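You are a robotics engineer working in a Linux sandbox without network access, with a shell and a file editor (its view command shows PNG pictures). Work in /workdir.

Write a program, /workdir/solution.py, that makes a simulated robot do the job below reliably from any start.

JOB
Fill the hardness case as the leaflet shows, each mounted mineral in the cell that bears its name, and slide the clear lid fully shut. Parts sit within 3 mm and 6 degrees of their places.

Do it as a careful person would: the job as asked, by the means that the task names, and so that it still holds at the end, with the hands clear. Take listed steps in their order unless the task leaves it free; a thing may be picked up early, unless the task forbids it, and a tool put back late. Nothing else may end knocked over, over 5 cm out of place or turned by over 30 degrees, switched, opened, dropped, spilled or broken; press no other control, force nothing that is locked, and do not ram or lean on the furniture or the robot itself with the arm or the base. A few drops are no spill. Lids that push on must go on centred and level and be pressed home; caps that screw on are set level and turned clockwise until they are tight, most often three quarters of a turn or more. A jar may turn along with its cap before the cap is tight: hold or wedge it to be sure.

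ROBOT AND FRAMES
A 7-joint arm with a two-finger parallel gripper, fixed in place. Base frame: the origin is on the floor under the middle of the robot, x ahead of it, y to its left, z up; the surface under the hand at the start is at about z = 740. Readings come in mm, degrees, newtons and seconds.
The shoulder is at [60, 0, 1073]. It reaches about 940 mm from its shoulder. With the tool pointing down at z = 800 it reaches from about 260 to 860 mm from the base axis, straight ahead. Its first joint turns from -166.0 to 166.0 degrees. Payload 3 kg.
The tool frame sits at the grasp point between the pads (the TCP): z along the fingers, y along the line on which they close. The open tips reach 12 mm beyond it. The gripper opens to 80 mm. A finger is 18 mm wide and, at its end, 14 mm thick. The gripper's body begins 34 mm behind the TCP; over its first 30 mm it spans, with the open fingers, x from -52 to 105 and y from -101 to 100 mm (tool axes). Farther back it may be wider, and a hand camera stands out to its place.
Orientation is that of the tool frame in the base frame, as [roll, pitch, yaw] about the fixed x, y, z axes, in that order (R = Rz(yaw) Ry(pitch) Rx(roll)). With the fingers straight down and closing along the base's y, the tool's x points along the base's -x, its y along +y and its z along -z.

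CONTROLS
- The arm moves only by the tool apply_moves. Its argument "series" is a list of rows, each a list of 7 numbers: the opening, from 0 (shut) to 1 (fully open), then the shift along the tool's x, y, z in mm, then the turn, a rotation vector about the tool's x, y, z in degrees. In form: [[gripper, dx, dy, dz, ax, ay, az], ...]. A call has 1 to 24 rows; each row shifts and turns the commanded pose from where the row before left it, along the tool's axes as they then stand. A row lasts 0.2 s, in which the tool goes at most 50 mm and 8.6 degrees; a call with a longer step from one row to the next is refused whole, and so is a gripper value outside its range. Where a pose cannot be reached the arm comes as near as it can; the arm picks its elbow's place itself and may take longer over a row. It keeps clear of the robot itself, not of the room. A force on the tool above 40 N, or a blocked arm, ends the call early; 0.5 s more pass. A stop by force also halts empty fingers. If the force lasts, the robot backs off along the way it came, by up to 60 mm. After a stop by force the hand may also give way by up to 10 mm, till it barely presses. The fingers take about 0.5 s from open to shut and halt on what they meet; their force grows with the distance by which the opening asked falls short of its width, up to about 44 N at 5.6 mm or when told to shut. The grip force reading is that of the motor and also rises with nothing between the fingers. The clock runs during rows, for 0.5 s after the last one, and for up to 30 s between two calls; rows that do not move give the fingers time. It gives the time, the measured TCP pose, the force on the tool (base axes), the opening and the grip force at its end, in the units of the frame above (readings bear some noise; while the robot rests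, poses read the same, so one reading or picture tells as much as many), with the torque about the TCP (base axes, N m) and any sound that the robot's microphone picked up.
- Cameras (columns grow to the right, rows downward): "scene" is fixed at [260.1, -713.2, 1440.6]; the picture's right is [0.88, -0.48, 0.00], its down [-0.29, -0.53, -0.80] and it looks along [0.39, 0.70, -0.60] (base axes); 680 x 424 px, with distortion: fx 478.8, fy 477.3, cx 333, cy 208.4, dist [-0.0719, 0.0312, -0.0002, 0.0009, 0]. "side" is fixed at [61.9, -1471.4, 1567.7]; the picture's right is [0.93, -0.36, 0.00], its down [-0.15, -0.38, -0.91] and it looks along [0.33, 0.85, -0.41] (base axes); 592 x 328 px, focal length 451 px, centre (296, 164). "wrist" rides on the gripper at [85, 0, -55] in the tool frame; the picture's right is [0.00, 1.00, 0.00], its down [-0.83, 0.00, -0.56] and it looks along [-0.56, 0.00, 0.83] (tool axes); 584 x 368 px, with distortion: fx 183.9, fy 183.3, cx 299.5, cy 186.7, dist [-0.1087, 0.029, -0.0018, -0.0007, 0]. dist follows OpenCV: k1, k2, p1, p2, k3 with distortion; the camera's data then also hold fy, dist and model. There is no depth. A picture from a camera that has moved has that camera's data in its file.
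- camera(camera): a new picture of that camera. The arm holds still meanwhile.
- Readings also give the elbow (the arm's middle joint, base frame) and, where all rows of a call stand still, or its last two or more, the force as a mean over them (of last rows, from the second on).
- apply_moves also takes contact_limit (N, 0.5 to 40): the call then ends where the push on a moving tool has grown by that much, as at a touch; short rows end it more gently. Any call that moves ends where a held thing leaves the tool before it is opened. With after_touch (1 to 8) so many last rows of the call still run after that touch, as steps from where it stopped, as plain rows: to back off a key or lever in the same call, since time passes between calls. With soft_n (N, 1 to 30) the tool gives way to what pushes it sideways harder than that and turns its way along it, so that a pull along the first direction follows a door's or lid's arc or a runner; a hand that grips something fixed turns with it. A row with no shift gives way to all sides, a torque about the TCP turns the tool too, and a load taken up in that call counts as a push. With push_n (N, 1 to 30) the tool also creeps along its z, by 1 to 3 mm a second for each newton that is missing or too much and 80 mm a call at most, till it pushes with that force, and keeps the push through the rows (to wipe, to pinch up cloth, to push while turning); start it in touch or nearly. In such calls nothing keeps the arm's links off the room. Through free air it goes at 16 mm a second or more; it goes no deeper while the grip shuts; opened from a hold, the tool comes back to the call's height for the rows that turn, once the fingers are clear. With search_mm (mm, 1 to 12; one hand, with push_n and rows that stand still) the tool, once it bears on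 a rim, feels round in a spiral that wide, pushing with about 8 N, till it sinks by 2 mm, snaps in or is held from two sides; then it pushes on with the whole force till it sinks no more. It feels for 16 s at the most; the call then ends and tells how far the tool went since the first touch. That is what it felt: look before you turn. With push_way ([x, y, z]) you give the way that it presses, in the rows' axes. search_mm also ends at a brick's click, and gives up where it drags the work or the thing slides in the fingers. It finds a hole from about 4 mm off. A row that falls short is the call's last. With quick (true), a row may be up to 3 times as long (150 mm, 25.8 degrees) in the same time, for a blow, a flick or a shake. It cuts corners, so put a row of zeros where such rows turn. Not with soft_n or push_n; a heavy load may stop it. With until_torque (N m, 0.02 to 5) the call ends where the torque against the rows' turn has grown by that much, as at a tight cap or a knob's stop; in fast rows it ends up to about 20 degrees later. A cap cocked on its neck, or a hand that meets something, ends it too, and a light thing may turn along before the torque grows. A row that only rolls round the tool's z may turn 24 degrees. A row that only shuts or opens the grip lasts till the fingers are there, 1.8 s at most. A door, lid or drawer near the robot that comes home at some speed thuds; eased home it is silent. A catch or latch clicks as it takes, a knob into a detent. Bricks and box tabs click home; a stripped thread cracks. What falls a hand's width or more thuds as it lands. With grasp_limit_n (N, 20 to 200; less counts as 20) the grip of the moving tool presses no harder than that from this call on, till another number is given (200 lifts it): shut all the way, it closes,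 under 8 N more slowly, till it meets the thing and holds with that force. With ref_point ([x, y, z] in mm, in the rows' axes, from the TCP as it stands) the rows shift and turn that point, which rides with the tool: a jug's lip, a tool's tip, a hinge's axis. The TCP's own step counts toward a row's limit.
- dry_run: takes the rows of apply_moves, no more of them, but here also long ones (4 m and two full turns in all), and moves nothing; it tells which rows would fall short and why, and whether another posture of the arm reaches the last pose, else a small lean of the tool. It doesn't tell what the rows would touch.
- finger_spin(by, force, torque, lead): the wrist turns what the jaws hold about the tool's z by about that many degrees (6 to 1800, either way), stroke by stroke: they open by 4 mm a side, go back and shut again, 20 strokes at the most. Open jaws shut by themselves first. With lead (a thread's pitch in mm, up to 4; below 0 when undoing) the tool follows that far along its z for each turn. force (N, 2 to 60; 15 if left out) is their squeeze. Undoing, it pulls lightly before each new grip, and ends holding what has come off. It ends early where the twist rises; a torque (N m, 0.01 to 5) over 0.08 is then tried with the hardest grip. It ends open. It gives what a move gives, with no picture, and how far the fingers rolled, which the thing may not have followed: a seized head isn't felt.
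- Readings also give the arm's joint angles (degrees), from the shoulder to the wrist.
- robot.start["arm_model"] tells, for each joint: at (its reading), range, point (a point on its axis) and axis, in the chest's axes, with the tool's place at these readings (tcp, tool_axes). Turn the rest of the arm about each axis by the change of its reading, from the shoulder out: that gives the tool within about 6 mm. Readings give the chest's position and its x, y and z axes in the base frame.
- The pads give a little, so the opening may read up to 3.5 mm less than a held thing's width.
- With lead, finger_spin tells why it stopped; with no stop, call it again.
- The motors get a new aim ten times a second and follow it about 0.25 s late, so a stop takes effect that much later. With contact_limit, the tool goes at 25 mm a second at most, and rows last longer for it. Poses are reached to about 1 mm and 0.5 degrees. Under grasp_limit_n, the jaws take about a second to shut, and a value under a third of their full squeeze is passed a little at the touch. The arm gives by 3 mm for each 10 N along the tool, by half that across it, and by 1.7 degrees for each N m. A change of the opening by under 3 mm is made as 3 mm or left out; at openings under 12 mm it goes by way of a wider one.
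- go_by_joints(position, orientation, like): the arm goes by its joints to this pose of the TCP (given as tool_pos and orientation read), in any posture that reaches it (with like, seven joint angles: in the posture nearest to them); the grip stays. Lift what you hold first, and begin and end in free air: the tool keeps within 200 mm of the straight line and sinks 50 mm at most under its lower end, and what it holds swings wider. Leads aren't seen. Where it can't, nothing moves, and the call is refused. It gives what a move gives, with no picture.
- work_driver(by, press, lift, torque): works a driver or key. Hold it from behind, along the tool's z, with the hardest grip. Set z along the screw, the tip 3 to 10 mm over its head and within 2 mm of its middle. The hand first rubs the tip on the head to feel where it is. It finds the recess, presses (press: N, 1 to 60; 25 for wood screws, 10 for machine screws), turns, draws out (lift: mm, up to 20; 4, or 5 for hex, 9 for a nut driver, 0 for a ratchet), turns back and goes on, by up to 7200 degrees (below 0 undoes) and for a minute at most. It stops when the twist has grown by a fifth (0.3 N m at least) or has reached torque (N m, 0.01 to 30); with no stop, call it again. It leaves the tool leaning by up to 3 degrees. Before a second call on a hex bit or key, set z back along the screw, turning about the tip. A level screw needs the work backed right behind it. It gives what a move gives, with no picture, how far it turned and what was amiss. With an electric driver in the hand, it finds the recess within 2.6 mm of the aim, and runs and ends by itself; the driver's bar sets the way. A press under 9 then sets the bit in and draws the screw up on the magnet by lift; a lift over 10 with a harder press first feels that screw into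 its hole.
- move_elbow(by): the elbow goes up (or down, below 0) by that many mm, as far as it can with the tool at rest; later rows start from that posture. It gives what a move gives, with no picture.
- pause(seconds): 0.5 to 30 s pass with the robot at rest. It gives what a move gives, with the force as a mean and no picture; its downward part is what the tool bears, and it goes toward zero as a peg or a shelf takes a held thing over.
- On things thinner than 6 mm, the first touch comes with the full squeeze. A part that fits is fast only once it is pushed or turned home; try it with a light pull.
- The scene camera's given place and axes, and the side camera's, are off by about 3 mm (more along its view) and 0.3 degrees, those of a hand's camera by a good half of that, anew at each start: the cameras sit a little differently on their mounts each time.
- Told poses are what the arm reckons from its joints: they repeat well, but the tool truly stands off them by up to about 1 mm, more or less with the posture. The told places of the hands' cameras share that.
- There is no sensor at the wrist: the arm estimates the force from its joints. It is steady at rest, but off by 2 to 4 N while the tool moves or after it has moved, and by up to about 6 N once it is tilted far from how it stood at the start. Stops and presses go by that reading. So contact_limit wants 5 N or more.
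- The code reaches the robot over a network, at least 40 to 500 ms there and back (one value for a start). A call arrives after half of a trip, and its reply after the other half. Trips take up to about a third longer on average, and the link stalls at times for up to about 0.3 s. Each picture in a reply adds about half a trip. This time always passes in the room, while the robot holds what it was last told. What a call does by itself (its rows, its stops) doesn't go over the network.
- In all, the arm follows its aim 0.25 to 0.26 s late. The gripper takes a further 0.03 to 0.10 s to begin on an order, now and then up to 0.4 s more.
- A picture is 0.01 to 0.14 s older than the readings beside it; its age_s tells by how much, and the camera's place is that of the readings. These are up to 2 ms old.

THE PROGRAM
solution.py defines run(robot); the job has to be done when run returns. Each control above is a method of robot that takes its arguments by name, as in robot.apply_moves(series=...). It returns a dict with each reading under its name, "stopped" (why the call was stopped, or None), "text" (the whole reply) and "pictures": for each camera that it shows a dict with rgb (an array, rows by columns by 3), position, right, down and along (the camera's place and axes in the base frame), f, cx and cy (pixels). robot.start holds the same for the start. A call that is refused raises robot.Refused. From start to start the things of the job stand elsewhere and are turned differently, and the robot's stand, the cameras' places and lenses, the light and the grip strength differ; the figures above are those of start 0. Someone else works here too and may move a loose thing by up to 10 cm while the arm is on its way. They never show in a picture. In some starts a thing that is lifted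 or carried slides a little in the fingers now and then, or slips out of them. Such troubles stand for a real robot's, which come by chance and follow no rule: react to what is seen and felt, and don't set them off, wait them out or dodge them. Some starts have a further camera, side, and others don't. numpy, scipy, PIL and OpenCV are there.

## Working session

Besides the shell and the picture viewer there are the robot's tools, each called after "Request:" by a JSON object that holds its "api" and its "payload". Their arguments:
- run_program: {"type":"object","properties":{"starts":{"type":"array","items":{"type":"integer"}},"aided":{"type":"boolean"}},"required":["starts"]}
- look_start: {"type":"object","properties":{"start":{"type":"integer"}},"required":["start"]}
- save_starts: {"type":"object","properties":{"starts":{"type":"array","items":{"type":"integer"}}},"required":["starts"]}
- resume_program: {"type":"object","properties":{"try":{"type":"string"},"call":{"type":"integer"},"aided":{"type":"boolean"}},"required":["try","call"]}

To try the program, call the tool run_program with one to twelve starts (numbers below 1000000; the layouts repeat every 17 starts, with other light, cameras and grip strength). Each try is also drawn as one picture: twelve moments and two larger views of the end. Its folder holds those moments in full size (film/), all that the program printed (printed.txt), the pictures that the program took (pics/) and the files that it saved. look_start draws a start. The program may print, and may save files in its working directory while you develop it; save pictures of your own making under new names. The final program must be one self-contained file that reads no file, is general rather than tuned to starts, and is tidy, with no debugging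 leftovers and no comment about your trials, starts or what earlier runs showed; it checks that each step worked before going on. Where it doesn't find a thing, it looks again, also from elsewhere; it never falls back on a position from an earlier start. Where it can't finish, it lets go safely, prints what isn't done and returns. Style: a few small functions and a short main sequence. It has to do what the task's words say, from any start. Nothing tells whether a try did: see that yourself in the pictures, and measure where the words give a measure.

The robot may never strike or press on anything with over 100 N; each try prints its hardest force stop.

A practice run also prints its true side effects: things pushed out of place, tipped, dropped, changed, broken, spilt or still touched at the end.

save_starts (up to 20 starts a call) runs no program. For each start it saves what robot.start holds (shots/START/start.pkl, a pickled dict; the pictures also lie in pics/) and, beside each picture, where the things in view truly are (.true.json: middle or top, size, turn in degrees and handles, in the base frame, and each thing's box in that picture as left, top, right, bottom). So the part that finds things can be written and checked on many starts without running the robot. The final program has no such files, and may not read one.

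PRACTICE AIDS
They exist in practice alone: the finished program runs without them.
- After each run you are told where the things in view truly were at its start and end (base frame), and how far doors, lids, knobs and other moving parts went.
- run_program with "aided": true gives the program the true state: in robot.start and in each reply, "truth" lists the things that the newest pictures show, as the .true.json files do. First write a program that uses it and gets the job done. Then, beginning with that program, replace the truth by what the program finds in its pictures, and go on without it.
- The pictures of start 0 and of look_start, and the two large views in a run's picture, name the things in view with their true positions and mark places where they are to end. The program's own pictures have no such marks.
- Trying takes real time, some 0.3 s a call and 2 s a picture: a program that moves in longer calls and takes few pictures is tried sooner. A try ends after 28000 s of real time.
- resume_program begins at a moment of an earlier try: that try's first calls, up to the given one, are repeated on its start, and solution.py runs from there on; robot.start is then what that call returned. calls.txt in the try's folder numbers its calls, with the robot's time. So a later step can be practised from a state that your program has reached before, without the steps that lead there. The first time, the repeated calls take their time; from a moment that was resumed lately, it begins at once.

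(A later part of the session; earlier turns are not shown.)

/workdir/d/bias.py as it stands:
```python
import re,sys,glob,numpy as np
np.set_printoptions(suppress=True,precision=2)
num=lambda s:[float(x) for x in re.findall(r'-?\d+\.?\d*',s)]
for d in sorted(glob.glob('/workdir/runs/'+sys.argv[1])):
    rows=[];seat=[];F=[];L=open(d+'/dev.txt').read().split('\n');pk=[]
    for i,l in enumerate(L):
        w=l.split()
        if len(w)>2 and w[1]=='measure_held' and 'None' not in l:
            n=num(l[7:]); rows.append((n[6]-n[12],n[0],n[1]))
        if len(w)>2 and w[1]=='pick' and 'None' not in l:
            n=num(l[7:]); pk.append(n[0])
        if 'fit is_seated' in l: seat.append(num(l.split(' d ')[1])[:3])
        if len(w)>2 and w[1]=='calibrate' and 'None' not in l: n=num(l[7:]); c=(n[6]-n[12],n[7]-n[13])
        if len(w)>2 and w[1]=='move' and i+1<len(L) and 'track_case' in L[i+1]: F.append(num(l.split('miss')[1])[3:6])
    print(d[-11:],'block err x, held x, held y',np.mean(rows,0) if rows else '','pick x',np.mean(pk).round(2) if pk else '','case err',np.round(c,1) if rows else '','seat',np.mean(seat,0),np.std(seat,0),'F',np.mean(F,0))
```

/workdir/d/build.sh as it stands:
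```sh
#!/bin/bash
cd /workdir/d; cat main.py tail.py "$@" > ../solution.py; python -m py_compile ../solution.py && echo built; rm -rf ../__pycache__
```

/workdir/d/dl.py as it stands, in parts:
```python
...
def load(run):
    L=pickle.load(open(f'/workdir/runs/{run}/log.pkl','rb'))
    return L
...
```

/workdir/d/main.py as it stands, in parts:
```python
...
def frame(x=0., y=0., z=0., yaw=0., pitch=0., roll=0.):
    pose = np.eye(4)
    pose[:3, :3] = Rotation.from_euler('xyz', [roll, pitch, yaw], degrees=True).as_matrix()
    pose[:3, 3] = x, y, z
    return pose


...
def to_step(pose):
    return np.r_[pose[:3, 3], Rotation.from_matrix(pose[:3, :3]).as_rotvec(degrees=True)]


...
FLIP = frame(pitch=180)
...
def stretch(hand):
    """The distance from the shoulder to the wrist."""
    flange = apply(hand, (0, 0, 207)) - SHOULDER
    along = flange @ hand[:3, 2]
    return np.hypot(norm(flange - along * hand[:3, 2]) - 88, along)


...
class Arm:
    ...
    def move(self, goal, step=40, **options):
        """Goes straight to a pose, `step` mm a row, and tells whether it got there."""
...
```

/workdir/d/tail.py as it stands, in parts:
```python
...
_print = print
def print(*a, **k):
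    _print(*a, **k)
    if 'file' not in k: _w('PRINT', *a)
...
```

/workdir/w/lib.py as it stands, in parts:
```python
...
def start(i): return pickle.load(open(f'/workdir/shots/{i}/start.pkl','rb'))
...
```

Request:
{"api": "run_program", "payload": {"starts": [18,20,21,22,23,24,25,26], "aided": true}}

```text
start 18: the program ran to its end; ended at 323 s after 187 calls; force stops 0; side effects: none; picture: runs/013_start18/film.png
truly, at the start (base frame, mm): hardness case middle [562.0, 19.0, 771.0], turned -95.0 degrees; mounted talc middle [772.0, 431.0, 759.0], turned 119.0 degrees; mounted gypsum middle [541.0, 427.0, 757.0], turned 83.0 degrees; mounted calcite middle [574.0, 281.0, 765.0], turned -145.0 degrees; mounted fluorite middle [708.0, 204.0, 766.0], turned -81.0 degrees; mounted apatite middle [724.0, 369.0, 767.0], turned -105.0 degrees; mounted orthoclase middle [598.0, 195.0, 766.0], turned 85.0 degrees; mounted quartz middle [732.0, 295.0, 766.0], turned -79.0 degrees; mounted topaz middle [534.0, 368.0, 768.0], turned -67.0 degrees; mounted corundum middle [656.0, 224.0, 766.0], turned -92.0 degrees; sliding lid middle [502.0, -333.0, 769.0], turned 14.0 degrees; lid board middle [594.0, -297.0, 748.0], turned -87.0 degrees
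truly, at the end (base frame, mm): hardness case middle [562.0, 19.0, 771.0], turned -95.0 degrees; mounted talc middle [771.0, 432.0, 759.0], turned 120.0 degrees; mounted gypsum middle [541.0, 427.0, 757.0], turned 83.0 degrees; mounted calcite middle [574.0, 281.0, 765.0], turned -145.0 degrees; mounted fluorite middle [708.0, 204.0, 766.0], turned -81.0 degrees; mounted apatite middle [724.0, 369.0, 767.0], turned -105.0 degrees; mounted orthoclase middle [598.0, 195.0, 766.0], turned 85.0 degrees; mounted quartz middle [732.0, 295.0, 766.0], turned -79.0 degrees; mounted topaz middle [534.0, 368.0, 768.0], turned -67.0 degrees; mounted corundum middle [656.0, 224.0, 766.0], turned -92.0 degrees; sliding lid middle [502.0, -333.0, 769.0], turned 14.0 degrees; mineral board middle [630.0, 280.0, 746.0], turned -90.0 degrees; lid board middle [594.0, -297.0, 748.0], turned -87.0 degrees; hardness case leaflet middle [909.0, 147.0, 873.0], turned -86.0 degrees
Trying again: stopped in row 5: the held thing left the tool; the commanded pose is now the measured one
Trying again: a pose is out of reach
Trying again: a pose is out of reach
Trying again: a pose is out of reach
Trying again: a pose is out of reach
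Trying again: a pose is out of reach
Trying again: a pose is out of reach
Trying again: a pose is out of reach
Trying again: a pose is out of reach
Trying again: a pose is out of reach
Not done: the talc could not be seated. Minerals not in their cells: talc, gypsum, calcite, fluorite, apatite, orthoclase, quartz, topaz, corundum. The lid is not shut.

start 20: the program ran to its end; ended at 478 s after 309 calls; force stops 0; side effects: none; picture: runs/013_start20/film.png
truly, at the start (base frame, mm): hardness case middle [629.0, 18.0, 771.0], turned -90.0 degrees; mounted talc middle [658.0, 315.0, 768.0], turned 89.0 degrees; mounted gypsum middle [591.0, 439.0, 757.0], turned 33.0 degrees; mounted calcite middle [576.0, 317.0, 765.0], turned -75.0 degrees; mounted fluorite middle [708.0, 204.0, 766.0], turned -81.0 degrees; mounted apatite middle [715.0, 359.0, 767.0], turned 153.0 degrees; mounted orthoclase middle [552.0, 204.0, 766.0], turned -84.0 degrees; mounted quartz middle [767.0, 438.0, 757.0], turned 54.0 degrees; mounted topaz middle [491.0, 428.0, 759.0], turned -46.0 degrees; mounted corundum middle [523.0, 262.0, 766.0], turned -179.0 degrees; sliding lid middle [551.0, -285.0, 769.0], turned 109.0 degrees; lid board middle [607.0, -266.0, 748.0], turned -95.0 degrees
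truly, at the end (base frame, mm): hardness case middle [629.0, 18.0, 771.0], turned -90.0 degrees; mounted talc middle [686.0, 76.0, 769.0], turned 0.0 degrees; mounted gypsum middle [687.0, 18.0, 767.0], turned -90.0 degrees; mounted calcite middle [686.0, -39.0, 766.0], turned -180.0 degrees; mounted fluorite middle [629.0, 76.0, 767.0], turned -180.0 degrees; mounted apatite middle [628.0, 18.0, 768.0], turned 90.0 degrees; mounted orthoclase middle [628.0, -39.0, 767.0], turned -180.0 degrees; mounted quartz middle [570.0, 76.0, 767.0], turned 0.0 degrees; mounted topaz middle [571.0, 18.0, 769.0], turned 180.0 degrees; mounted corundum middle [571.0, -39.0, 768.0], turned 90.0 degrees; sliding lid middle [630.0, 14.0, 805.0], turned 90.0 degrees; hardness case leaflet middle [894.0, 15.0, 873.0], turned -92.0 degrees; mineral board middle [630.0, 280.0, 746.0], turned -90.0 degrees; lid board middle [607.0, -266.0, 748.0], turned -95.0 degrees
Done: all nine minerals sit in their cells and the lid is shut.

start 21: the program ran to its end; ended at 681 s after 434 calls; force stops 0; side effects: none; picture: runs/013_start21/film.png
truly, at the start (base frame, mm): hardness case middle [614.0, 6.0, 771.0], turned -89.0 degrees; mounted talc middle [640.0, 438.0, 759.0], turned -72.0 degrees; mounted gypsum middle [764.0, 429.0, 757.0], turned -87.0 degrees; mounted calcite middle [579.0, 434.0, 756.0], turned 178.0 degrees; mounted fluorite middle [647.0, 192.0, 766.0], turned -90.0 degrees; mounted apatite middle [542.0, 368.0, 767.0], turned -160.0 degrees; mounted orthoclase middle [562.0, 224.0, 766.0], turned -17.0 degrees; mounted quartz middle [653.0, 339.0, 766.0], turned -35.0 degrees; mounted topaz middle [562.0, 296.0, 768.0], turned -115.0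 degrees; mounted corundum middle [729.0, 357.0, 766.0], turned -166.0 degrees; sliding lid middle [581.0, -335.0, 769.0], turned 33.0 degrees
truly, at the end (base frame, mm): hardness case middle [613.0, 7.0, 771.0], turned -89.0 degrees; mounted talc middle [671.0, 65.0, 769.0], turned -179.0 degrees; mounted gypsum middle [671.0, 8.0, 767.0], turned 91.0 degrees; mounted calcite middle [672.0, -51.0, 766.0], turned 91.0 degrees; mounted fluorite middle [612.0, 64.0, 767.0], turned -179.0 degrees; mounted apatite middle [613.0, 6.0, 768.0], turned 91.0 degrees; mounted orthoclase middle [614.0, -50.0, 767.0], turned -89.0 degrees; mounted quartz middle [554.0, 63.0, 767.0], turned 91.0 degrees; mounted topaz middle [555.0, 5.0, 769.0], turned -179.0 degrees; mounted corundum middle [557.0, -51.0, 768.0], turned -179.0 degrees; sliding lid middle [613.0, 3.0, 805.0], turned 91.0 degrees; hardness case leaflet middle [874.0, 130.0, 873.0], turned -90.0 degrees; mineral board middle [630.0, 280.0, 746.0], turned -90.0 degrees; lid board middle [624.0, -271.0, 748.0], turned -96.0 degrees
Trying again: stopped in row 7: the held thing left the tool; the commanded pose is now the measured one
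Trying again: stopped in row 4: the held thing left the tool; the commanded pose is now the measured one
Trying again: stopped in row 3: the held thing left the tool; the commanded pose is now the measured one
Trying again: stopped in row 11: the held thing left the tool; the commanded pose is now the measured one
Done: all nine minerals sit in their cells and the lid is shut.

start 22: the program ran to its end; ended at 536 s after 341 calls; force stops 0; side effects: none; picture: runs/013_start22/film.png
truly, at the start (base frame, mm): hardness case middle [667.0, -37.0, 771.0], turned -91.0 degrees; mounted talc middle [674.0, 319.0, 768.0], turned -33.0 degrees; mounted gypsum middle [734.0, 388.0, 757.0], turned 66.0 degrees; mounted calcite middle [578.0, 251.0, 765.0], turned 79.0 degrees; mounted fluorite middle [764.0, 173.0, 766.0], turned -108.0 degrees; mounted apatite middle [568.0, 378.0, 758.0], turned -114.0 degrees; mounted orthoclase middle [606.0, 144.0, 766.0], turned 31.0 degrees; mounted quartz middle [741.0, 250.0, 766.0], turned -4.0 degrees; mounted topaz middle [583.0, 306.0, 768.0], turned 21.0 degrees; mounted corundum middle [700.0, 145.0, 766.0], turned 155.0 degrees; sliding lid middle [662.0, -378.0, 769.0], turned 153.0 degrees; lid board middle [678.0, -322.0, 748.0], turned -99.0 degrees
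truly, at the end (base frame, mm): hardness case middle [667.0, -36.0, 771.0], turned -91.0 degrees; mounted talc middle [725.0, 19.0, 769.0], turned -91.0 degrees; mounted gypsum middle [724.0, -38.0, 767.0], turned -1.0 degrees; mounted calcite middle [724.0, -96.0, 766.0], turned -2.0 degrees; mounted fluorite middle [667.0, 21.0, 767.0], turned 179.0 degrees; mounted apatite middle [666.0, -37.0, 768.0], turned 179.0 degrees; mounted orthoclase middle [665.0, -94.0, 767.0], turned -91.0 degrees; mounted quartz middle [609.0, 22.0, 767.0], turned -91.0 degrees; mounted topaz middle [608.0, -36.0, 769.0], turned -91.0 degrees; mounted corundum middle [607.0, -92.0, 768.0], turned 89.0 degrees; sliding lid middle [667.0, -41.0, 805.0], turned 89.0 degrees; hardness case leaflet middle [963.0, -61.0, 873.0], turned -84.0 degrees; mineral board middle [680.0, 230.0, 746.0], turned -90.0 degrees; lid board middle [678.0, -322.0, 748.0], turned -99.0 degrees
Trying again: stopped in row 3: the held thing left the tool; the commanded pose is now the measured one
Trying again: stopped in row 7: the held thing left the tool; the commanded pose is now the measured one
Done: all nine minerals sit in their cells and the lid is shut.

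start 23: the program ran to its end; ended at 570 s after 338 calls; force stops 0; side effects: none; picture: runs/013_start23/film.png
truly, at the start (base frame, mm): hardness case middle [710.0, 19.0, 771.0], turned -94.0 degrees; mounted talc middle [592.0, 228.0, 768.0], turned -160.0 degrees; mounted gypsum middle [733.0, 280.0, 766.0], turned -11.0 degrees; mounted calcite middle [638.0, 347.0, 765.0], turned 95.0 degrees; mounted fluorite middle [758.0, 204.0, 766.0], turned -81.0 degrees; mounted apatite middle [697.0, 338.0, 767.0], turned 74.0 degrees; mounted orthoclase middle [766.0, 343.0, 766.0], turned -117.0 degrees; mounted quartz middle [701.0, 436.0, 757.0], turned -92.0 degrees; mounted topaz middle [580.0, 374.0, 768.0], turned 42.0 degrees; mounted corundum middle [596.0, 433.0, 757.0], turned -98.0 degrees; sliding lid middle [565.0, -310.0, 769.0], turned 125.0 degrees; lid board middle [651.0, -292.0, 748.0], turned -95.0 degrees
truly, at the end (base frame, mm): hardness case middle [709.0, 19.0, 771.0], turned -95.0 degrees; mounted talc middle [771.0, 72.0, 769.0], turned 85.0 degrees; mounted gypsum middle [766.0, 14.0, 767.0], turned -95.0 degrees; mounted calcite middle [761.0, -43.0, 766.0], turned -5.0 degrees; mounted fluorite middle [713.0, 76.0, 767.0], turned 175.0 degrees; mounted apatite middle [708.0, 19.0, 768.0], turned -5.0 degrees; mounted orthoclase middle [703.0, -38.0, 767.0], turned 175.0 degrees; mounted quartz middle [655.0, 81.0, 767.0], turned 175.0 degrees; mounted topaz middle [650.0, 24.0, 769.0], turned -5.0 degrees; mounted corundum middle [646.0, -33.0, 768.0], turned 175.0 degrees; sliding lid middle [708.0, 15.0, 805.0], turned 85.0 degrees; hardness case leaflet middle [957.0, -81.0, 873.0], turned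 -88.0 degrees; mineral board middle [680.0, 280.0, 746.0], turned -90.0 degrees; lid board middle [651.0, -292.0, 748.0], turned -95.0 degrees
Trying again: stopped in row 7: the held thing left the tool; the commanded pose is now the measured one
Trying again: stopped in row 3: the held thing left the tool; the commanded pose is now the measured one
Done: all nine minerals sit in their cells and the lid is shut.

start 24: the program ran to its end; ended at 397 s after 280 calls; force stops 0; side effects: none; picture: runs/013_start24/film.png
truly, at the start (base frame, mm): hardness case middle [559.0, -80.0, 771.0], turned -84.0 degrees; mounted talc middle [631.0, 94.0, 768.0], turned 37.0 degrees; mounted gypsum middle [696.0, 266.0, 766.0], turned -179.0 degrees; mounted calcite middle [566.0, 166.0, 765.0], turned -88.0 degrees; mounted fluorite middle [750.0, 170.0, 766.0], turned -83.0 degrees; mounted apatite middle [494.0, 333.0, 758.0], turned 71.0 degrees; mounted orthoclase middle [566.0, 90.0, 766.0], turned -84.0 degrees; mounted quartz middle [487.0, 151.0, 757.0], turned -128.0 degrees; mounted topaz middle [637.0, 171.0, 768.0], turned -173.0 degrees; mounted corundum middle [608.0, 336.0, 757.0], turned 94.0 degrees; sliding lid middle [695.0, -449.0, 769.0], turned -165.0 degrees; lid board middle [624.0, -390.0, 748.0], turned -78.0 degrees
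truly, at the end (base frame, mm): hardness case middle [559.0, -79.0, 771.0], turned -84.0 degrees; mounted talc middle [610.0, -16.0, 769.0], turned 6.0 degrees; mounted gypsum middle [616.0, -74.0, 767.0], turned 96.0 degrees; mounted calcite middle [623.0, -131.0, 766.0], turned -175.0 degrees; mounted fluorite middle [552.0, -22.0, 767.0], turned -174.0 degrees; mounted apatite middle [558.0, -80.0, 768.0], turned 6.0 degrees; mounted orthoclase middle [564.0, -136.0, 767.0], turned -174.0 degrees; mounted quartz middle [495.0, -27.0, 767.0], turned -174.0 degrees; mounted topaz middle [500.0, -85.0, 769.0], turned 96.0 degrees; mounted corundum middle [506.0, -142.0, 768.0], turned 6.0 degrees; sliding lid middle [560.0, -83.0, 805.0], turned -84.0 degrees; mineral board middle [644.0, 167.0, 746.0], turned -90.0 degrees; lid board middle [624.0, -390.0, 748.0], turned -78.0 degrees; hardness case leaflet middle [918.0, -72.0, 873.0], turned -89.0 degrees
Done: all nine minerals sit in their cells and the lid is shut.

start 25: the program ran to its end; ended at 399 s after 282 calls; force stops 0; side effects: none; picture: runs/013_start25/film.png
truly, at the start (base frame, mm): hardness case middle [648.0, -80.0, 771.0], turned -92.0 degrees; mounted talc middle [701.0, 92.0, 768.0], turned -142.0 degrees; mounted gypsum middle [656.0, 334.0, 757.0], turned 11.0 degrees; mounted calcite middle [552.0, 180.0, 765.0], turned -88.0 degrees; mounted fluorite middle [684.0, 233.0, 766.0], turned -159.0 degrees; mounted apatite middle [766.0, 328.0, 758.0], turned 109.0 degrees; mounted orthoclase middle [530.0, 102.0, 766.0], turned 99.0 degrees; mounted quartz middle [711.0, 338.0, 757.0], turned -179.0 degrees; mounted topaz middle [508.0, 336.0, 759.0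], turned -85.0 degrees; mounted corundum middle [558.0, 236.0, 766.0], turned 157.0 degrees; sliding lid middle [572.0, -406.0, 769.0], turned -156.0 degrees; mineral board middle [630.0, 180.0, 746.0], turned -90.0 degrees
truly, at the end (base frame, mm): hardness case middle [648.0, -80.0, 771.0], turned -92.0 degrees; mounted talc middle [707.0, -25.0, 769.0], turned 178.0 degrees; mounted gypsum middle [706.0, -82.0, 767.0], turned -1.0 degrees; mounted calcite middle [703.0, -139.0, 766.0], turned 178.0 degrees; mounted fluorite middle [650.0, -22.0, 767.0], turned 178.0 degrees; mounted apatite middle [647.0, -80.0, 768.0], turned 88.0 degrees; mounted orthoclase middle [645.0, -137.0, 767.0], turned -2.0 degrees; mounted quartz middle [591.0, -21.0, 767.0], turned 88.0 degrees; mounted topaz middle [589.0, -78.0, 769.0], turned 178.0 degrees; mounted corundum middle [587.0, -135.0, 768.0], turned 88.0 degrees; sliding lid middle [648.0, -84.0, 805.0], turned -92.0 degrees; hardness case leaflet middle [923.0, -138.0, 873.0], turned -90.0 degrees; mineral board middle [630.0, 180.0, 746.0], turned -90.0 degrees; lid board middle [625.0, -372.0, 748.0], turned -90.0 degrees
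Done: all nine minerals sit in their cells and the lid is shut.

start 26: the program ran to its end; ended at 575 s after 324 calls; force stops 0; side effects: none; picture: runs/013_start26/film.png
truly, at the start (base frame, mm): hardness case middle [661.0, 15.0, 771.0], turned -86.0 degrees; mounted talc middle [554.0, 437.0, 759.0], turned -63.0 degrees; mounted gypsum middle [695.0, 432.0, 757.0], turned -162.0 degrees; mounted calcite middle [602.0, 280.0, 765.0], turned -88.0 degrees; mounted fluorite middle [758.0, 204.0, 766.0], turned -81.0 degrees; mounted apatite middle [657.0, 375.0, 767.0], turned 99.0 degrees; mounted orthoclase middle [602.0, 204.0, 766.0], turned -84.0 degrees; mounted quartz middle [777.0, 336.0, 766.0], turned 153.0 degrees; mounted topaz middle [581.0, 365.0, 768.0], turned 53.0 degrees; mounted corundum middle [677.0, 311.0, 766.0], turned -7.0 degrees; sliding lid middle [643.0, -304.0, 769.0], turned 138.0 degrees; lid board middle [693.0, -250.0, 748.0], turned -92.0 degrees
truly, at the end (base frame, mm): hardness case middle [661.0, 15.0, 771.0], turned -86.0 degrees; mounted talc middle [716.0, 76.0, 769.0], turned -176.0 degrees; mounted gypsum middle [719.0, 18.0, 767.0], turned 95.0 degrees; mounted calcite middle [723.0, -38.0, 766.0], turned -176.0 degrees; mounted fluorite middle [657.0, 72.0, 767.0], turned -176.0 degrees; mounted apatite middle [661.0, 15.0, 768.0], turned 4.0 degrees; mounted orthoclase middle [665.0, -43.0, 767.0], turned -175.0 degrees; mounted quartz middle [599.0, 68.0, 767.0], turned 94.0 degrees; mounted topaz middle [603.0, 10.0, 769.0], turned 4.0 degrees; mounted corundum middle [607.0, -47.0, 768.0], turned -86.0 degrees; sliding lid middle [662.0, 11.0, 805.0], turned 94.0 degrees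; mineral board middle [680.0, 280.0, 746.0], turned -90.0 degrees; lid board middle [693.0, -250.0, 748.0], turned -92.0 degrees; hardness case leaflet middle [978.0, 43.0, 873.0], turned -88.0 degrees
Trying again: stopped in row 5: the held thing left the tool; the commanded pose is now the measured one
Trying again: stopped in row 13: the held thing left the tool; the commanded pose is now the measured one
Trying again: stopped in row 6: the held thing left the tool; the commanded pose is now the measured one
Done: all nine minerals sit in their cells and the lid is shut.
```

```bash
cd /workdir/d; grep -v "PANE\|genexpr" ../runs/013_start18/dev.txt | grep -v "^          [a-su-z]\|^          top" | sed -n 5,50p | cut -c1-220; sed -n 28,50p ../runs/013_start18/calls.txt | cut -c1-200
```

```text
  30.1 find_board [629.3 279.8 739.9  -0.    0.   -0. ] ([630.0, 280.0], [740.0, 752.0], -90.0, 0) [816.  119.2 740.    4.5   0.    0. ] ([909.0, 147.0], [740.0, 1005.0], -86.0, 0)
  42.1 survey 
          talc [771.4 430.9 749.7  28.7   0.    0. ] ([772.0, 431.0], [740.0, 778.0], 119.0, 0)
  42.1 plan_grip talc (array([768.1, 429.2, 761.1,  28.7, -18. ,   0. ]), array([ -3.7,  -0. ,  11.4,  -0. , -18. ,  -0. ])) 6.9 ([772.0, 431.0], [740.0, 778.0], 119.0, 0)
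  52.2    fit pick MOUNT [14] [773.1 431.2 749.9  28.9  -0.    0. ] d [ 1.6 -0.6  0.2  0.  -0.   0.2] 0.59
  57.5    move 32 True [769.9 429.4 761.3  28.9 -18.    0. ] miss [-0.5 -0.4 -0.6] [-0.2, 1.5, -0.3]
  58.4    stop 34 stopped in row 5: the held thing left the tool; the commande [769.2, 428.7, 820.4] [2.4, -0.2, -2.7] 0.0
  59.8    move 34 False [769.7 429.3 842.   28.9 -17.9   0.1] miss [ -0.5  -0.6 -21.6] [2.4, -0.2, -2.7]
  59.8 PRINT Trying again: stopped in row 5: the held thing left the tool; the commanded pose is now the measured one
  68.3    fit track_case CASE [16] [561.9  19.5 739.8  -5.2  -0.    0. ] d [ 0.1  0.   0.   0.   0.1 -0. ] 0.77
  68.3 find_case [561.9  19.5 739.8  -5.2   0.    0. ] ([562.0, 19.0], [740.0, 803.0], -95.0, 0)
  79.9 survey 
          talc [770.9 431.4 750.   30.3   0.    0. ] ([771.0, 432.0], [740.0, 778.0], 120.0, 0)
  79.9 plan_grip talc (array([767.7, 429.5, 761.4,  30.3, -18. ,   0. ]), array([ -3.7,   0. ,  11.4,  -0. , -18. ,   0. ])) 7.2 ([771.0, 432.0], [740.0, 778.0], 120.0, 0)
  84.5    move 50 False [767.7 429.5 842.   30.3 -18.    0. ] miss [-11.6 -13.1  18.2] [0.8, -0.3, -0.8]
  85.9    move 51 False [767.7 429.5 842.   30.3 -18.    0. ] miss [-13.3 -14.2  16. ] [-0.2, 0.0, -1.2]
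  85.9 PRINT Trying again: a pose is out of reach
  95.2    fit track_case CASE [22] [562.1  19.5 739.9  -5.2  -0.1  -0. ] d [ 0.2  0.1  0.   0.1 -0.  -0. ] 0.77
  95.2 find_case [562.1  19.5 739.9  -5.2   0.    0. ] ([562.0, 19.0], [740.0, 803.0], -95.0, 0)
 106.8 survey 
          talc [770.8 431.4 749.9  30.3   0.    0. ] ([771.0, 432.0], [740.0, 778.0], 120.0, 0)
 106.8 plan_grip talc (array([767.6, 429.5, 761.3,  30.3, -18. ,   0. ]), array([ -3.7,   0. ,  11.4,  -0. , -18. ,  -0. ])) 7.1 ([771.0, 432.0], [740.0, 778.0], 120.0, 0)
 111.4    move 66 False [767.6 429.5 842.   30.3 -18.    0. ] miss [ -9.9 -11.9  18.9] [0.2, 0.6, -0.9]
 112.2    move 67 False [767.6 429.5 842.   30.3 -18.    0. ] miss [-11.2 -12.5  17.9] [-0.3, 0.5, 0.2]
 112.2 PRINT Trying again: a pose is out of reach
 121.5    fit track_case CASE [28] [561.9  19.6 739.6  -5.2  -0.    0.1] d [-0.   0.2  0.2  0.  -0.   0. ] 0.79
 121.5 find_case [561.9  19.6 739.6  -5.2   0.    0. ] ([562.0, 19.0], [740.0, 803.0], -95.0, 0)
 133.1 survey 
 133.1 likely_blocks (array([771. , 431.6, 750.1,  30. ,   0. ,   0. ]), np.float64(0.46)) (array([808.2, 331. , 758.5,  74.9,  80.1, -97. ]), np.float64(0.36)) (array([ 789. ,  370.9,  763.3, -121.2,   57.3,  -13.3]), n
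 152.3    move 83 False [714.2 399.9 852.1 -47.4  12.    0. ] miss [26.3  7.9 10.2] [-0.7, -0.8, -0.7]
 153.1    move 84 False [714.2 399.9 852.1 -47.4  12.    0. ] miss [23.4  6.2  9.6] [1.4, 1.2, -0.2]
 153.1 PRINT Trying again: a pose is out of reach
 161.4    fit track_case CASE [34] [562.   19.6 739.7  -5.2  -0.    0.1] d [ 0.1 -0.2  0.1  0.  -0.1 -0. ] 0.78
 161.4 find_case [562.   19.6 739.7  -5.2   0.    0. ] ([562.0, 19.0], [740.0, 803.0], -95.0, 0)
 173.1 survey 
          talc [770.8 431.4 749.9  30.2   0.    0. ] ([771.0, 432.0], [740.0, 778.0], 120.0, 0)
 173.1 plan_grip talc (array([767.6, 429.5, 761.3,  30.2, -18. ,   0. ]), array([ -3.7,  -0. ,  11.4,   0. , -18. ,  -0. ])) 7.1 ([771.0, 432.0], [740.0, 778.0], 120.0, 0)
 178.6    move 100 False [767.6 429.5 842.   30.2 -18.    0. ] miss [ -9.7 -10.4  18.6] [0.9, 0.0, 0.3]
 179.3    move 101 False [767.6 429.5 842.   30.2 -18.    0. ] miss [-10.8 -11.4  19.3] [-1.4, -0.1, 2.1]
 179.3 PRINT Trying again: a pose is out of reach
 188.7    fit track_case CASE [40] [562.2  19.8 739.9  -5.2  -0.    0.1] d [ 0.2  0.4 -0.1  0.1 -0.1 -0. ] 0.77
 188.7 find_case [562.2  19.8 739.9  -5.2   0.    0. ] ([562.0, 19.0], [740.0, 803.0], -95.0, 0)
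 200.4 survey 
          talc [770.7 431.3 750.   30.1   0.    0. ] ([771.0, 432.0], [740.0, 778.0], 120.0, 0)
 200.4 plan_grip talc (array([767.5, 429.5, 761.4,  30.1, -18. ,   0. ]), array([ -3.7,   0. ,  11.4,   0. , -18. ,  -0. ])) 7.3 ([771.0, 432.0], [740.0, 778.0], 120.0, 0)
 205.1    move 116 False [767.5 429.5 842.   30.1 -18.    0. ] miss [-10.4 -12.9  18. ] [1.6, -1.2, -0.4]
28 42.1 s camera
29 52.2 s apply_moves
30 52.3 s camera
31 53.3 s apply_moves
32 57.5 s apply_moves
33 58.4 s apply_moves
34 59.8 s apply_moves
35 60.7 s apply_moves
36 62.2 s apply_moves
37 63.2 s apply_moves
38 66.2 s apply_moves
39 66.2 s camera
40 68.3 s apply_moves
41 68.4 s camera
42 71.4 s apply_moves
43 71.5 s camera
44 74.1 s apply_moves
45 74.2 s camera
46 77.0 s apply_moves
47 77.1 s camera
48 79.9 s apply_moves
49 80.0 s camera
50 84.5 s apply_moves
```

```bash
cd /workdir/d && python bias.py '013*'; grep -n "stop\|False\|likely" ../runs/013_start2*/dev.txt | cut -c9-210
```

```text
013_start18 block err x, held x, held y  pick x  case err  seat nan nan F nan
013_start20 block err x, held x, held y [-0.02 -0.23  0.41] pick x -0.03 case err [-0.8 -0.1] seat [-0.34 -0.02  0.69] [0.51 0.58 0.42] F [ 1.06 -0.31  0.86]
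013_start21 block err x, held x, held y [ 0.19 -0.15  0.29] pick x -0.07 case err [-0.6  0.9] seat [-0.49 -0.12  0.91] [0.37 0.55 0.23] F [ 0.63 -1.16  2.41]
013_start22 block err x, held x, held y [ 0.36  0.39 -0.  ] pick x -0.55 case err [-0.5 -0.6] seat [-0.38 -0.06  0.51] [0.45 0.41 0.38] F [-1.32  0.7   1.66]
013_start23 block err x, held x, held y [-0.42  0.33 -0.26] pick x 0.05 case err [-1.5 -0.2] seat [-0.33 -0.04  0.59] [0.32 0.56 0.31] F [-0.59 -0.27  0.23]
013_start24 block err x, held x, held y [1.06 1.02 0.  ] pick x 0.04 case err [ 0.5 -0.2] seat [-0.32 -0.06  0.38] [0.51 0.49 0.36] F [0.31 0.31 0.58]
013_start25 block err x, held x, held y [1.31 0.54 0.36] pick x -0.11 case err [0.6 0.4] seat [-0.59 -0.11  0.69] [0.28 0.52 0.36] F [ 0.6  -0.62  0.79]
013_start26 block err x, held x, held y [ 0.96  0.92 -0.19] pick x -0.04 case err [ 0.3 -0.4] seat [-0.3   0.06  0.68] [0.43 0.5  0.31] F [-0.29 -1.49  1.85]
013_start20/dev.txt:39:  74.2    stop 44 stopped in row 3: the force on the tool changed by as much a [686.4, 72.9, 774.1] [2.0, -0.2, 0.2] 33.1
013_start20/dev.txt:40:  75.5    move 44 False [686.4  72.8 773.2   0.    0.    7. ] miss [-0.   0.1  0.9] [2.0, -0.2, 0.2]
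013_start20/dev.txt:94: 174.7    stop 113 stopped in row 4: the force on the tool changed by as much a [628.7, 73.0, 774.5] [-0.2, -0.1, 0.6] 33.1
013_start20/dev.txt:95: 176.3    move 113 False [628.5  72.7 773.9   0.1   0.1   7. ] miss [0.2 0.3 0.6] [-0.2, -0.1, 0.6]
013_start20/dev.txt:140: 269.6    stop 175 stopped in row 13: the force on the tool changed by as much  [656.8, 329.8, 772.5] [2.2, -1.4, 0.0] 33.1
013_start20/dev.txt:141: 272.9    move 175 False [656.5 329.1 768.4  28.9 -16.    0. ] miss [0.3 0.7 4.1] [2.2, -1.4, 0.0]
013_start21/dev.txt:69: 135.6    stop 85 stopped in row 12: the force on the tool changed by as much  [496.8, 448.7, 764.7] [-1.8, -2.9, 0.8] 33.5
013_start21/dev.txt:70: 138.5    move 85 False [496.7 448.3 759.4  45.8 -16.   -0. ] miss [0.1 0.4 5.3] [-1.8, -2.9, 0.8]
013_start21/dev.txt:83: 166.3    stop 102 stopped in row 7: the held thing left the tool; the commande [497.9, 454.5, 841.7] [1.3, -1.2, -0.2] 0.0
013_start21/dev.txt:84: 168.4    move 102 False [498.7 454.5 842.  134.8   0.    0.1] miss [-0.8 -0.  -0.3] [1.3, -1.2, -0.2]
013_start21/dev.txt:85: 168.4 PRINT Trying again: stopped in row 7: the held thing left the tool; the commanded pose is now the measured one
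013_start21/dev.txt:141: 270.1    stop 169 stopped in row 4: the held thing left the tool; the commande [577.7, 137.1, 841.7] [0.8, -2.2, -0.5] 0.0
013_start21/dev.txt:142: 271.9    move 169 False [614.4 -50.4 842.    1.1   0.1  -4. ] miss [-36.7 187.5  -0.3] [0.8, -2.2, -0.5]
013_start21/dev.txt:143: 271.9 PRINT Trying again: stopped in row 4: the held thing left the tool; the commanded pose is now the measured one
013_start21/dev.txt:171: 316.6    stop 199 stopped in row 4: the force on the tool changed by as much a [614.7, -49.6, 777.9] [-1.0, -1.5, 1.9] 33.1
013_start21/dev.txt:172: 318.2    move 199 False [614.3 -49.9 775.5   1.   -0.3  -4. ] miss [0.4 0.3 2.4] [-1.0, -1.5, 1.9]
013_start21/dev.txt:183: 328.6    stop 209 stopped in row 4: the force on the tool changed by as much a [614.6, -49.9, 777.4] [0.5, -0.7, 1.0] 33.1
013_start21/dev.txt:184: 329.9    move 209 False [614.3 -49.8 775.7   0.9  -0.7  -3.9] miss [ 0.3 -0.1  1.7] [0.5, -0.7, 1.0]
013_start21/dev.txt:192: 348.8    stop 223 stopped in row 3: the held thing left the tool; the commande [553.2, 313.1, 842.3] [-0.2, 0.9, -0.3] 0.0
013_start21/dev.txt:193: 349.8    move 223 False [613.    6.5 842.    1.    0.2   2. ] miss [-59.8 306.6   0.3] [-0.2, 0.9, -0.3]
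013_start21/dev.txt:194: 349.8 PRINT Trying again: stopped in row 3: the held thing left the tool; the commanded pose is now the measured one
013_start21/dev.txt:229: 415.2    stop 267 stopped in row 11: the held thing left the tool; the command [567.7, 100.9, 842.0] [-0.4, -1.1, -0.1] 0.0
013_start21/dev.txt:230: 417.8    move 267 False [554.5  62.4 842.    1.1   0.    7. ] miss [13.2 38.5  0. ] [-0.4, -1.1, -0.1]
013_start21/dev.txt:231: 417.8 PRINT Trying again: stopped in row 11: the held thing left the tool; the commanded pose is now the measured one
013_start21/dev.txt:242: 435.8 likely_blocks (array([585.5, 142.5, 758.5, -94.4,  28. ,   0.1]), np.float64(0.54))
013_start21/dev.txt:246: 463.3 likely_blocks (array([585.7, 142.4, 757.4, -94.6,  32. ,  -0.6]), np.float64(0.51))
013_start21/dev.txt:252: 484.0    stop 299 stopped in row 13: the force on the tool changed by as much  [625.3, 212.6, 770.0] [0.2, -0.3, 2.5] 33.5
013_start21/dev.txt:253: 487.3    move 299 False [624.9 212.8 765.8  20.6  36.    0. ] miss [ 0.4 -0.2  4.2] [0.2, -0.3, 2.5]
013_start22/dev.txt:104: 202.4    stop 129 stopped in row 3: the held thing left the tool; the commande [618.8, 94.2, 841.7] [-2.6, 0.8, 1.3] 0.0
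013_start22/dev.txt:105: 203.5    move 129 False [664.9 -94.6 842.   -1.4   0.   -4. ] miss [-46.1 188.8  -0.3] [-2.6, 0.8, 1.3]
013_start22/dev.txt:106: 203.5 PRINT Trying again: stopped in row 3: the held thing left the tool; the commanded pose is now the measured one
013_start22/dev.txt:137: 252.3    stop 161 stopped in row 4: the force on the tool changed by as much a [664.5, -93.3, 779.7] [-1.4, 0.1, 1.5] 33.0
013_start22/dev.txt:138: 253.9    move 161 False [664.7 -93.6 778.7  -1.5  -0.3  -4. ] miss [-0.2  0.3  1. ] [-1.4, 0.1, 1.5]
013_start22/dev.txt:156: 288.4    stop 184 stopped in row 4: the force on the tool changed by as much a [669.3, -38.2, 772.9] [0.0, 0.4, 1.3] 33.3
013_start22/dev.txt:157: 290.4    move 184 False [669.4 -38.  771.9  -1.3  -0.2   2. ] miss [-0.1 -0.2  1. ] [0.0, 0.4, 1.3]
013_start22/dev.txt:178: 324.8    stop 209 stopped in row 4: the force on the tool changed by as much a [609.2, 18.9, 777.6] [-1.4, 1.1, 1.8] 33.0
013_start22/dev.txt:179: 326.6    move 209 False [609.2  19.  777.2  -1.5  -0.1   7. ] miss [ 0.  -0.1  0.4] [-1.4, 1.1, 1.8]
013_start22/dev.txt:208: 382.0    stop 248 stopped in row 7: the held thing left the tool; the commande [593.9, 155.0, 841.6] [-0.7, 0.4, 0.7] 0.0
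013_start22/dev.txt:209: 384.1    move 248 False [608.9 -36.3 842.   -1.5   0.    2. ] miss [-15.  191.3  -0.4] [-0.7, 0.4, 0.7]
013_start22/dev.txt:210: 384.1 PRINT Trying again: stopped in row 7: the held thing left the tool; the commanded pose is now the measured one
013_start23/dev.txt:122: 254.2    stop 152 stopped in row 7: the held thing left the tool; the commande [701.7, 175.9, 842.5] [-0.9, -0.3, -0.9] 0.0
013_start23/dev.txt:123: 256.3    move 152 False [708.4  18.4 842.   -4.4  -0.1   2. ] miss [ -6.7 157.5   0.5] [-0.9, -0.3, -0.9]
013_start23/dev.txt:124: 256.3 PRINT Trying again: stopped in row 7: the held thing left the tool; the commanded pose is now the measured one
013_start23/dev.txt:180: 374.2    stop 222 stopped in row 3: the held thing left the tool; the commande [646.0, -33.7, 815.7] [-1.1, -1.5, -0.3] 0.0
013_start23/dev.txt:181: 376.0    move 222 False [646.1 -33.6 804.9  -4.4  -0.   -4. ] miss [-0.1 -0.1 10.8] [-1.1, -1.5, -0.3]
013_start23/dev.txt:182: 376.0 PRINT Trying again: stopped in row 3: the held thing left the tool; the commanded pose is now the measured one
013_start24/dev.txt:165: 291.2    stop 205 stopped in row 4: the force on the tool changed by as much a [506.9, -142.5, 772.9] [-0.5, -1.3, 0.6] 33.3
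013_start24/dev.txt:166: 292.7    move 205 False [ 506.8 -142.8  772.3    6.2   -0.1   -4. ] miss [0.1 0.3 0.6] [-0.5, -1.3, 0.6]
013_start26/dev.txt:100: 218.8    stop 126 stopped in row 5: the held thing left the tool; the commande [602.3, 204.0, 829.4] [-1.4, -1.8, -0.8] 0.0
013_start26/dev.txt:101: 220.3    move 126 False [602.3 204.  842.   95.8   0.   -0.1] miss [ -0.    0.  -12.6] [-1.4, -1.8, -0.8]
013_start26/dev.txt:102: 220.3 PRINT Trying again: stopped in row 5: the held thing left the tool; the commanded pose is now the measured one
013_start26/dev.txt:120: 259.8    stop 147 stopped in row 13: the held thing left the tool; the command [665.6, -43.7, 842.0] [0.0, -1.0, -1.2] 0.0
013_start26/dev.txt:121: 263.2    move 147 False [665.6 -42.9 842.    3.8   0.1  -4. ] miss [ 0.  -0.8  0. ] [0.0, -1.0, -1.2]
013_start26/dev.txt:122: 263.2 PRINT Trying again: stopped in row 13: the held thing left the tool; the commanded pose is now the measured one
013_start26/dev.txt:160: 346.0    stop 194 stopped in row 6: the held thing left the tool; the commande [775.8, 336.3, 842.5] [-1.6, -2.4, -1.9] 0.0
013_start26/dev.txt:161: 348.1    move 194 False [775.7 336.5 842.   63.5  -0.   -6. ] miss [ 0.1 -0.2  0.5] [-1.6, -2.4, -1.9]
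013_start26/dev.txt:162: 348.1 PRINT Trying again: stopped in row 6: the held thing left the tool; the commanded pose is now the measured one
013_start26/dev.txt:187: 400.3    stop 223 stopped in row 3: the force on the tool changed by as much a [598.5, 65.4, 780.6] [-0.5, -1.9, 1.4] 33.6
013_start26/dev.txt:188: 402.1    move 223 False [597.8  64.8 779.    4.    0.1   6.9] miss [0.7 0.6 1.6] [-0.5, -1.9, 1.4]
numpy/_core/fromnumeric.py:3860: RuntimeWarning: Mean of empty slice.
  return _methods._mean(a, axis=axis, dtype=dtype,
numpy/_core/_methods.py:144: RuntimeWarning: invalid value encountered in scalar divide
  ret = ret.dtype.type(ret / rcount)
numpy/_core/_methods.py:222: RuntimeWarning: Degrees of freedom <= 0 for slice
  ret = _var(a, axis=axis, dtype=dtype, out=out, ddof=ddof,
numpy/_core/_methods.py:180: RuntimeWarning: invalid value encountered in divide
  arrmean = um.true_divide(arrmean, div, out=arrmean,
numpy/_core/_methods.py:214: RuntimeWarning: invalid value encountered in scalar divide
  ret = ret.dtype.type(ret / rcount)
```

```bash
cd /workdir/d && cat > x1.py <<'E'

def _run(robot):
    arm = Arm(robot); _S['arm'] = arm
    _print(robot.start['text'])
    _print([(j['range']) for j in robot.start['arm_model']['joints']] if 'arm_model' in robot.start and isinstance(robot.start['arm_model'], dict) and 'joints' in robot.start['arm_model'] else robot.start.get('arm_model'))
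    goal = frame(767.7, 429.5, 842, 30.3, -18, 0)
    _print(stretch(goal), stretch(arm.pose))
    _print(robot.dry_run(series=[[1, *to_step(inv(arm.pose @ FLIP) @ goal @ FLIP).tolist()]])['text'])
    arm.move(goal); _print(arm.reply['text'], arm.reply.keys())
    arm.move(goal); _print(arm.reply['text'])
    _print(robot.dry_run(series=[[1, *to_step(inv(arm.pose @ FLIP) @ goal @ FLIP).tolist()]])['text'])
E
./build.sh x1.py; python - <<'E'
import pickle
s=pickle.load(open('/workdir/shots/1/start.pkl','rb'))
print(s['arm_model']); print(s['text'][:900])
E
```

```text
built
{'at': [0.57, -36.44, 0.36, 150.56, 0.24, 65.99, 0.73], 'range': [[-164.0, 164.0], [-99.0, 99.0], [-164.0, 164.0], [6.0, 174.0], [-164.0, 164.0], [-33.0, 179.0], [-209.0, 119.0]], 'point': [[60.0, 0.0, 0.0], [60.0, 0.0, 0.0], [-127.7, -1.9, 254.2], [-61.3, -0.7, 303.2], [322.8, 4.8, 221.6], [322.8, 4.8, 221.6], [410.6, 5.9, 114.4]], 'axis': [[0.0, 0.0, 1.0], [-0.0099, 1.0, 0.0], [-0.594, -0.0059, 0.8045], [-0.0149, 0.9999, -0.0037], [0.9126, 0.0121, -0.4086], [-0.0132, 0.9999, 0.0001], [-0.002, 0.0001, -1.0]], 'slides': [False, False, False, False, False, False, False], 'tcp': [410.4, 5.9, 14.4], 'tool_axes': [[-1.0, -0.0005, 0.002], [-0.0005, 1.0, 0.0001], [-0.002, 0.0001, -1.0]]}
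time: 0.0
tool_pos: [410.6, 6.1, 1087.5]
orientation: [-180.0, -0.1, -179.9]
contact_force: [0.0, 0.0, 0.0]
ft_torque: [0.0, 0.0, 0.0]
opening: 79.9
gripper_force: 0.1
joint angles: [0.6, -36.4, 0.4, 150.6, 0.2, 66.0, 0.7]
elbow: [-61.1, -1.1, 1376.1]
chest position: [-0.1, 0.0, 1073.1]
chest axes: [[1.0, 0.0004, 0.0], [-0.0004, 1.0, 0.0], [0.0, 0.0, 1.0]]
```

Request:
{"api": "resume_program", "payload": {"try": "013_start18", "call": 48}}

```text
start 18: the program ran to its end; ended at 83 s after 4 calls; force stops 0; side effects: none; picture: runs/014_start18/film.png
truly, at the start (base frame, mm): hardness case middle [562.0, 19.0, 771.0], turned -95.0 degrees; mounted talc middle [772.0, 431.0, 759.0], turned 119.0 degrees; mounted gypsum middle [541.0, 427.0, 757.0], turned 83.0 degrees; mounted calcite middle [574.0, 281.0, 765.0], turned -145.0 degrees; mounted fluorite middle [708.0, 204.0, 766.0], turned -81.0 degrees; mounted apatite middle [724.0, 369.0, 767.0], turned -105.0 degrees; mounted orthoclase middle [598.0, 195.0, 766.0], turned 85.0 degrees; mounted quartz middle [732.0, 295.0, 766.0], turned -79.0 degrees; mounted topaz middle [534.0, 368.0, 768.0], turned -67.0 degrees; mounted corundum middle [656.0, 224.0, 766.0], turned -92.0 degrees; sliding lid middle [502.0, -333.0, 769.0], turned 14.0 degrees; lid board middle [594.0, -297.0, 748.0], turned -87.0 degrees
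truly, at the end (base frame, mm): hardness case middle [562.0, 19.0, 771.0], turned -95.0 degrees; mounted talc middle [771.0, 432.0, 759.0], turned 120.0 degrees; mounted gypsum middle [541.0, 427.0, 757.0], turned 83.0 degrees; mounted calcite middle [574.0, 281.0, 765.0], turned -145.0 degrees; mounted fluorite middle [708.0, 204.0, 766.0], turned -81.0 degrees; mounted apatite middle [724.0, 369.0, 767.0], turned -105.0 degrees; mounted orthoclase middle [598.0, 195.0, 766.0], turned 85.0 degrees; mounted quartz middle [732.0, 295.0, 766.0], turned -79.0 degrees; mounted topaz middle [534.0, 368.0, 768.0], turned -67.0 degrees; mounted corundum middle [656.0, 224.0, 766.0], turned -92.0 degrees; sliding lid middle [502.0, -333.0, 769.0], turned 14.0 degrees; mineral board middle [630.0, 280.0, 746.0], turned -90.0 degrees; hardness case leaflet middle [909.0, 147.0, 873.0], turned -86.0 degrees
ct_force: [0.0, -0.1, 0.8]
ft_torque: [0.02, 0.01, 0.08]
opening: 40.0
gripper_force: 0.0
joint angles: [21.9, 58.2, 15.9, 62.6, -24.7, 51.7, -137.1]
elbow: [340.1, 137.0, 1172.0]
joints allow a turn about the tool's z of: [280.0, -80.0]
chest position: [-0.0, -0.2, 1072.9]
chest axes: [[1.0, 0.0, 0.0], [0.0, 1.0, 0.0], [0.0, 0.0, 1.0]]
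{'at': [4.31, -23.01, -33.7, 140.29, -14.41, 60.13, -19.95], 'range': [[-164.0, 164.0], [-99.0, 99.0], [-164.0, 164.0], [6.0, 174.0], [-164.0, 164.0], [-33.0, 179.0], [-209.0, 119.0]], 'point': [[60.0, 0.0, 0.0], [60.0, 0.0, 0.0], [-63.2, -9.3, 290.9], [3.3, -50.2, 317.7], [346.5, -196.2, 194.8], [346.5, -196.2, 194.8], [429.1, -225.9, 87.5]], 'axis': [[0.0, 0.0, 1.0], [-0.0752, 0.9972, 0.0], [-0.3898, -0.0294, 0.9204], [0.4467, 0.868, 0.2169], [0.8144, -0.2942, -0.5002], [0.3405, 0.9402, 0.0015], [-0.0019, 0.0022, -1.0]], 'slides': [False, False, False, False, False, False, False], 'tcp': [428.9, -225.7, -12.5], 'tool_axes': [[-1.0, -0.0007, 0.0019], [-0.0007, 1.0, 0.0022], [-0.0019, 0.0022, -1.0]]}
682.9413960095075 683.0795840545172
every row is in reach
time: 82.1
tool_pos: [756.0, 416.0, 859.7]
orientation: [180.0, -3.7, -42.2]
contact_force: [-0.6, -1.3, -2.3]
ft_torque: [0.11, -0.12, -0.12]
opening: 80.1
gripper_force: 0.1
joint angles: [28.4, 75.1, 11.2, 28.9, -14.8, 75.7, -103.0]
elbow: [338.9, 169.1, 1076.1]
out of reach, approached as far as the arm can: row 7 (row 7: the arm is stretched; short by 3.0 mm and 3.0 degrees)
joints allow a turn about the tool's z of: [230.0, -110.0]
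chest position: [-0.0, -0.2, 1072.9]
chest axes: [[1.0, 0.0, 0.0], [0.0, 1.0, 0.0], [0.0, 0.0, 1.0]] dict_keys(['stopped', 'text', 'time', 'tool_pos', 'orientation', 'contact_force', 'ft_torque', 'opening', 'gripper_force', 'joint angles', 'elbow', 'out of reach, approached as far as the arm can', "joints allow a turn about the tool's z of", 'chest position', 'chest axes', 'pictures'])
time: 83.3
tool_pos: [754.1, 414.6, 859.1]
orientation: [-179.8, -1.5, -52.1]
contact_force: [1.5, 1.2, 1.2]
ft_torque: [-0.03, 0.12, -0.08]
opening: 80.1
gripper_force: 0.0
joint angles: [28.1, 75.8, 11.1, 27.6, -12.6, 76.8, -94.3]
elbow: [339.9, 167.1, 1072.1]
out of reach, approached as far as the arm can: row 3 (row 3: the arm is stretched; short by 4.0 mm and 6.0 degrees)
joints allow a turn about the tool's z of: [220.0, -110.0]
chest position: [-0.0, -0.2, 1072.9]
chest axes: [[1.0, 0.0, 0.0], [0.0, 1.0, 0.0], [0.0, 0.0, 1.0]]
every row is in reach
```

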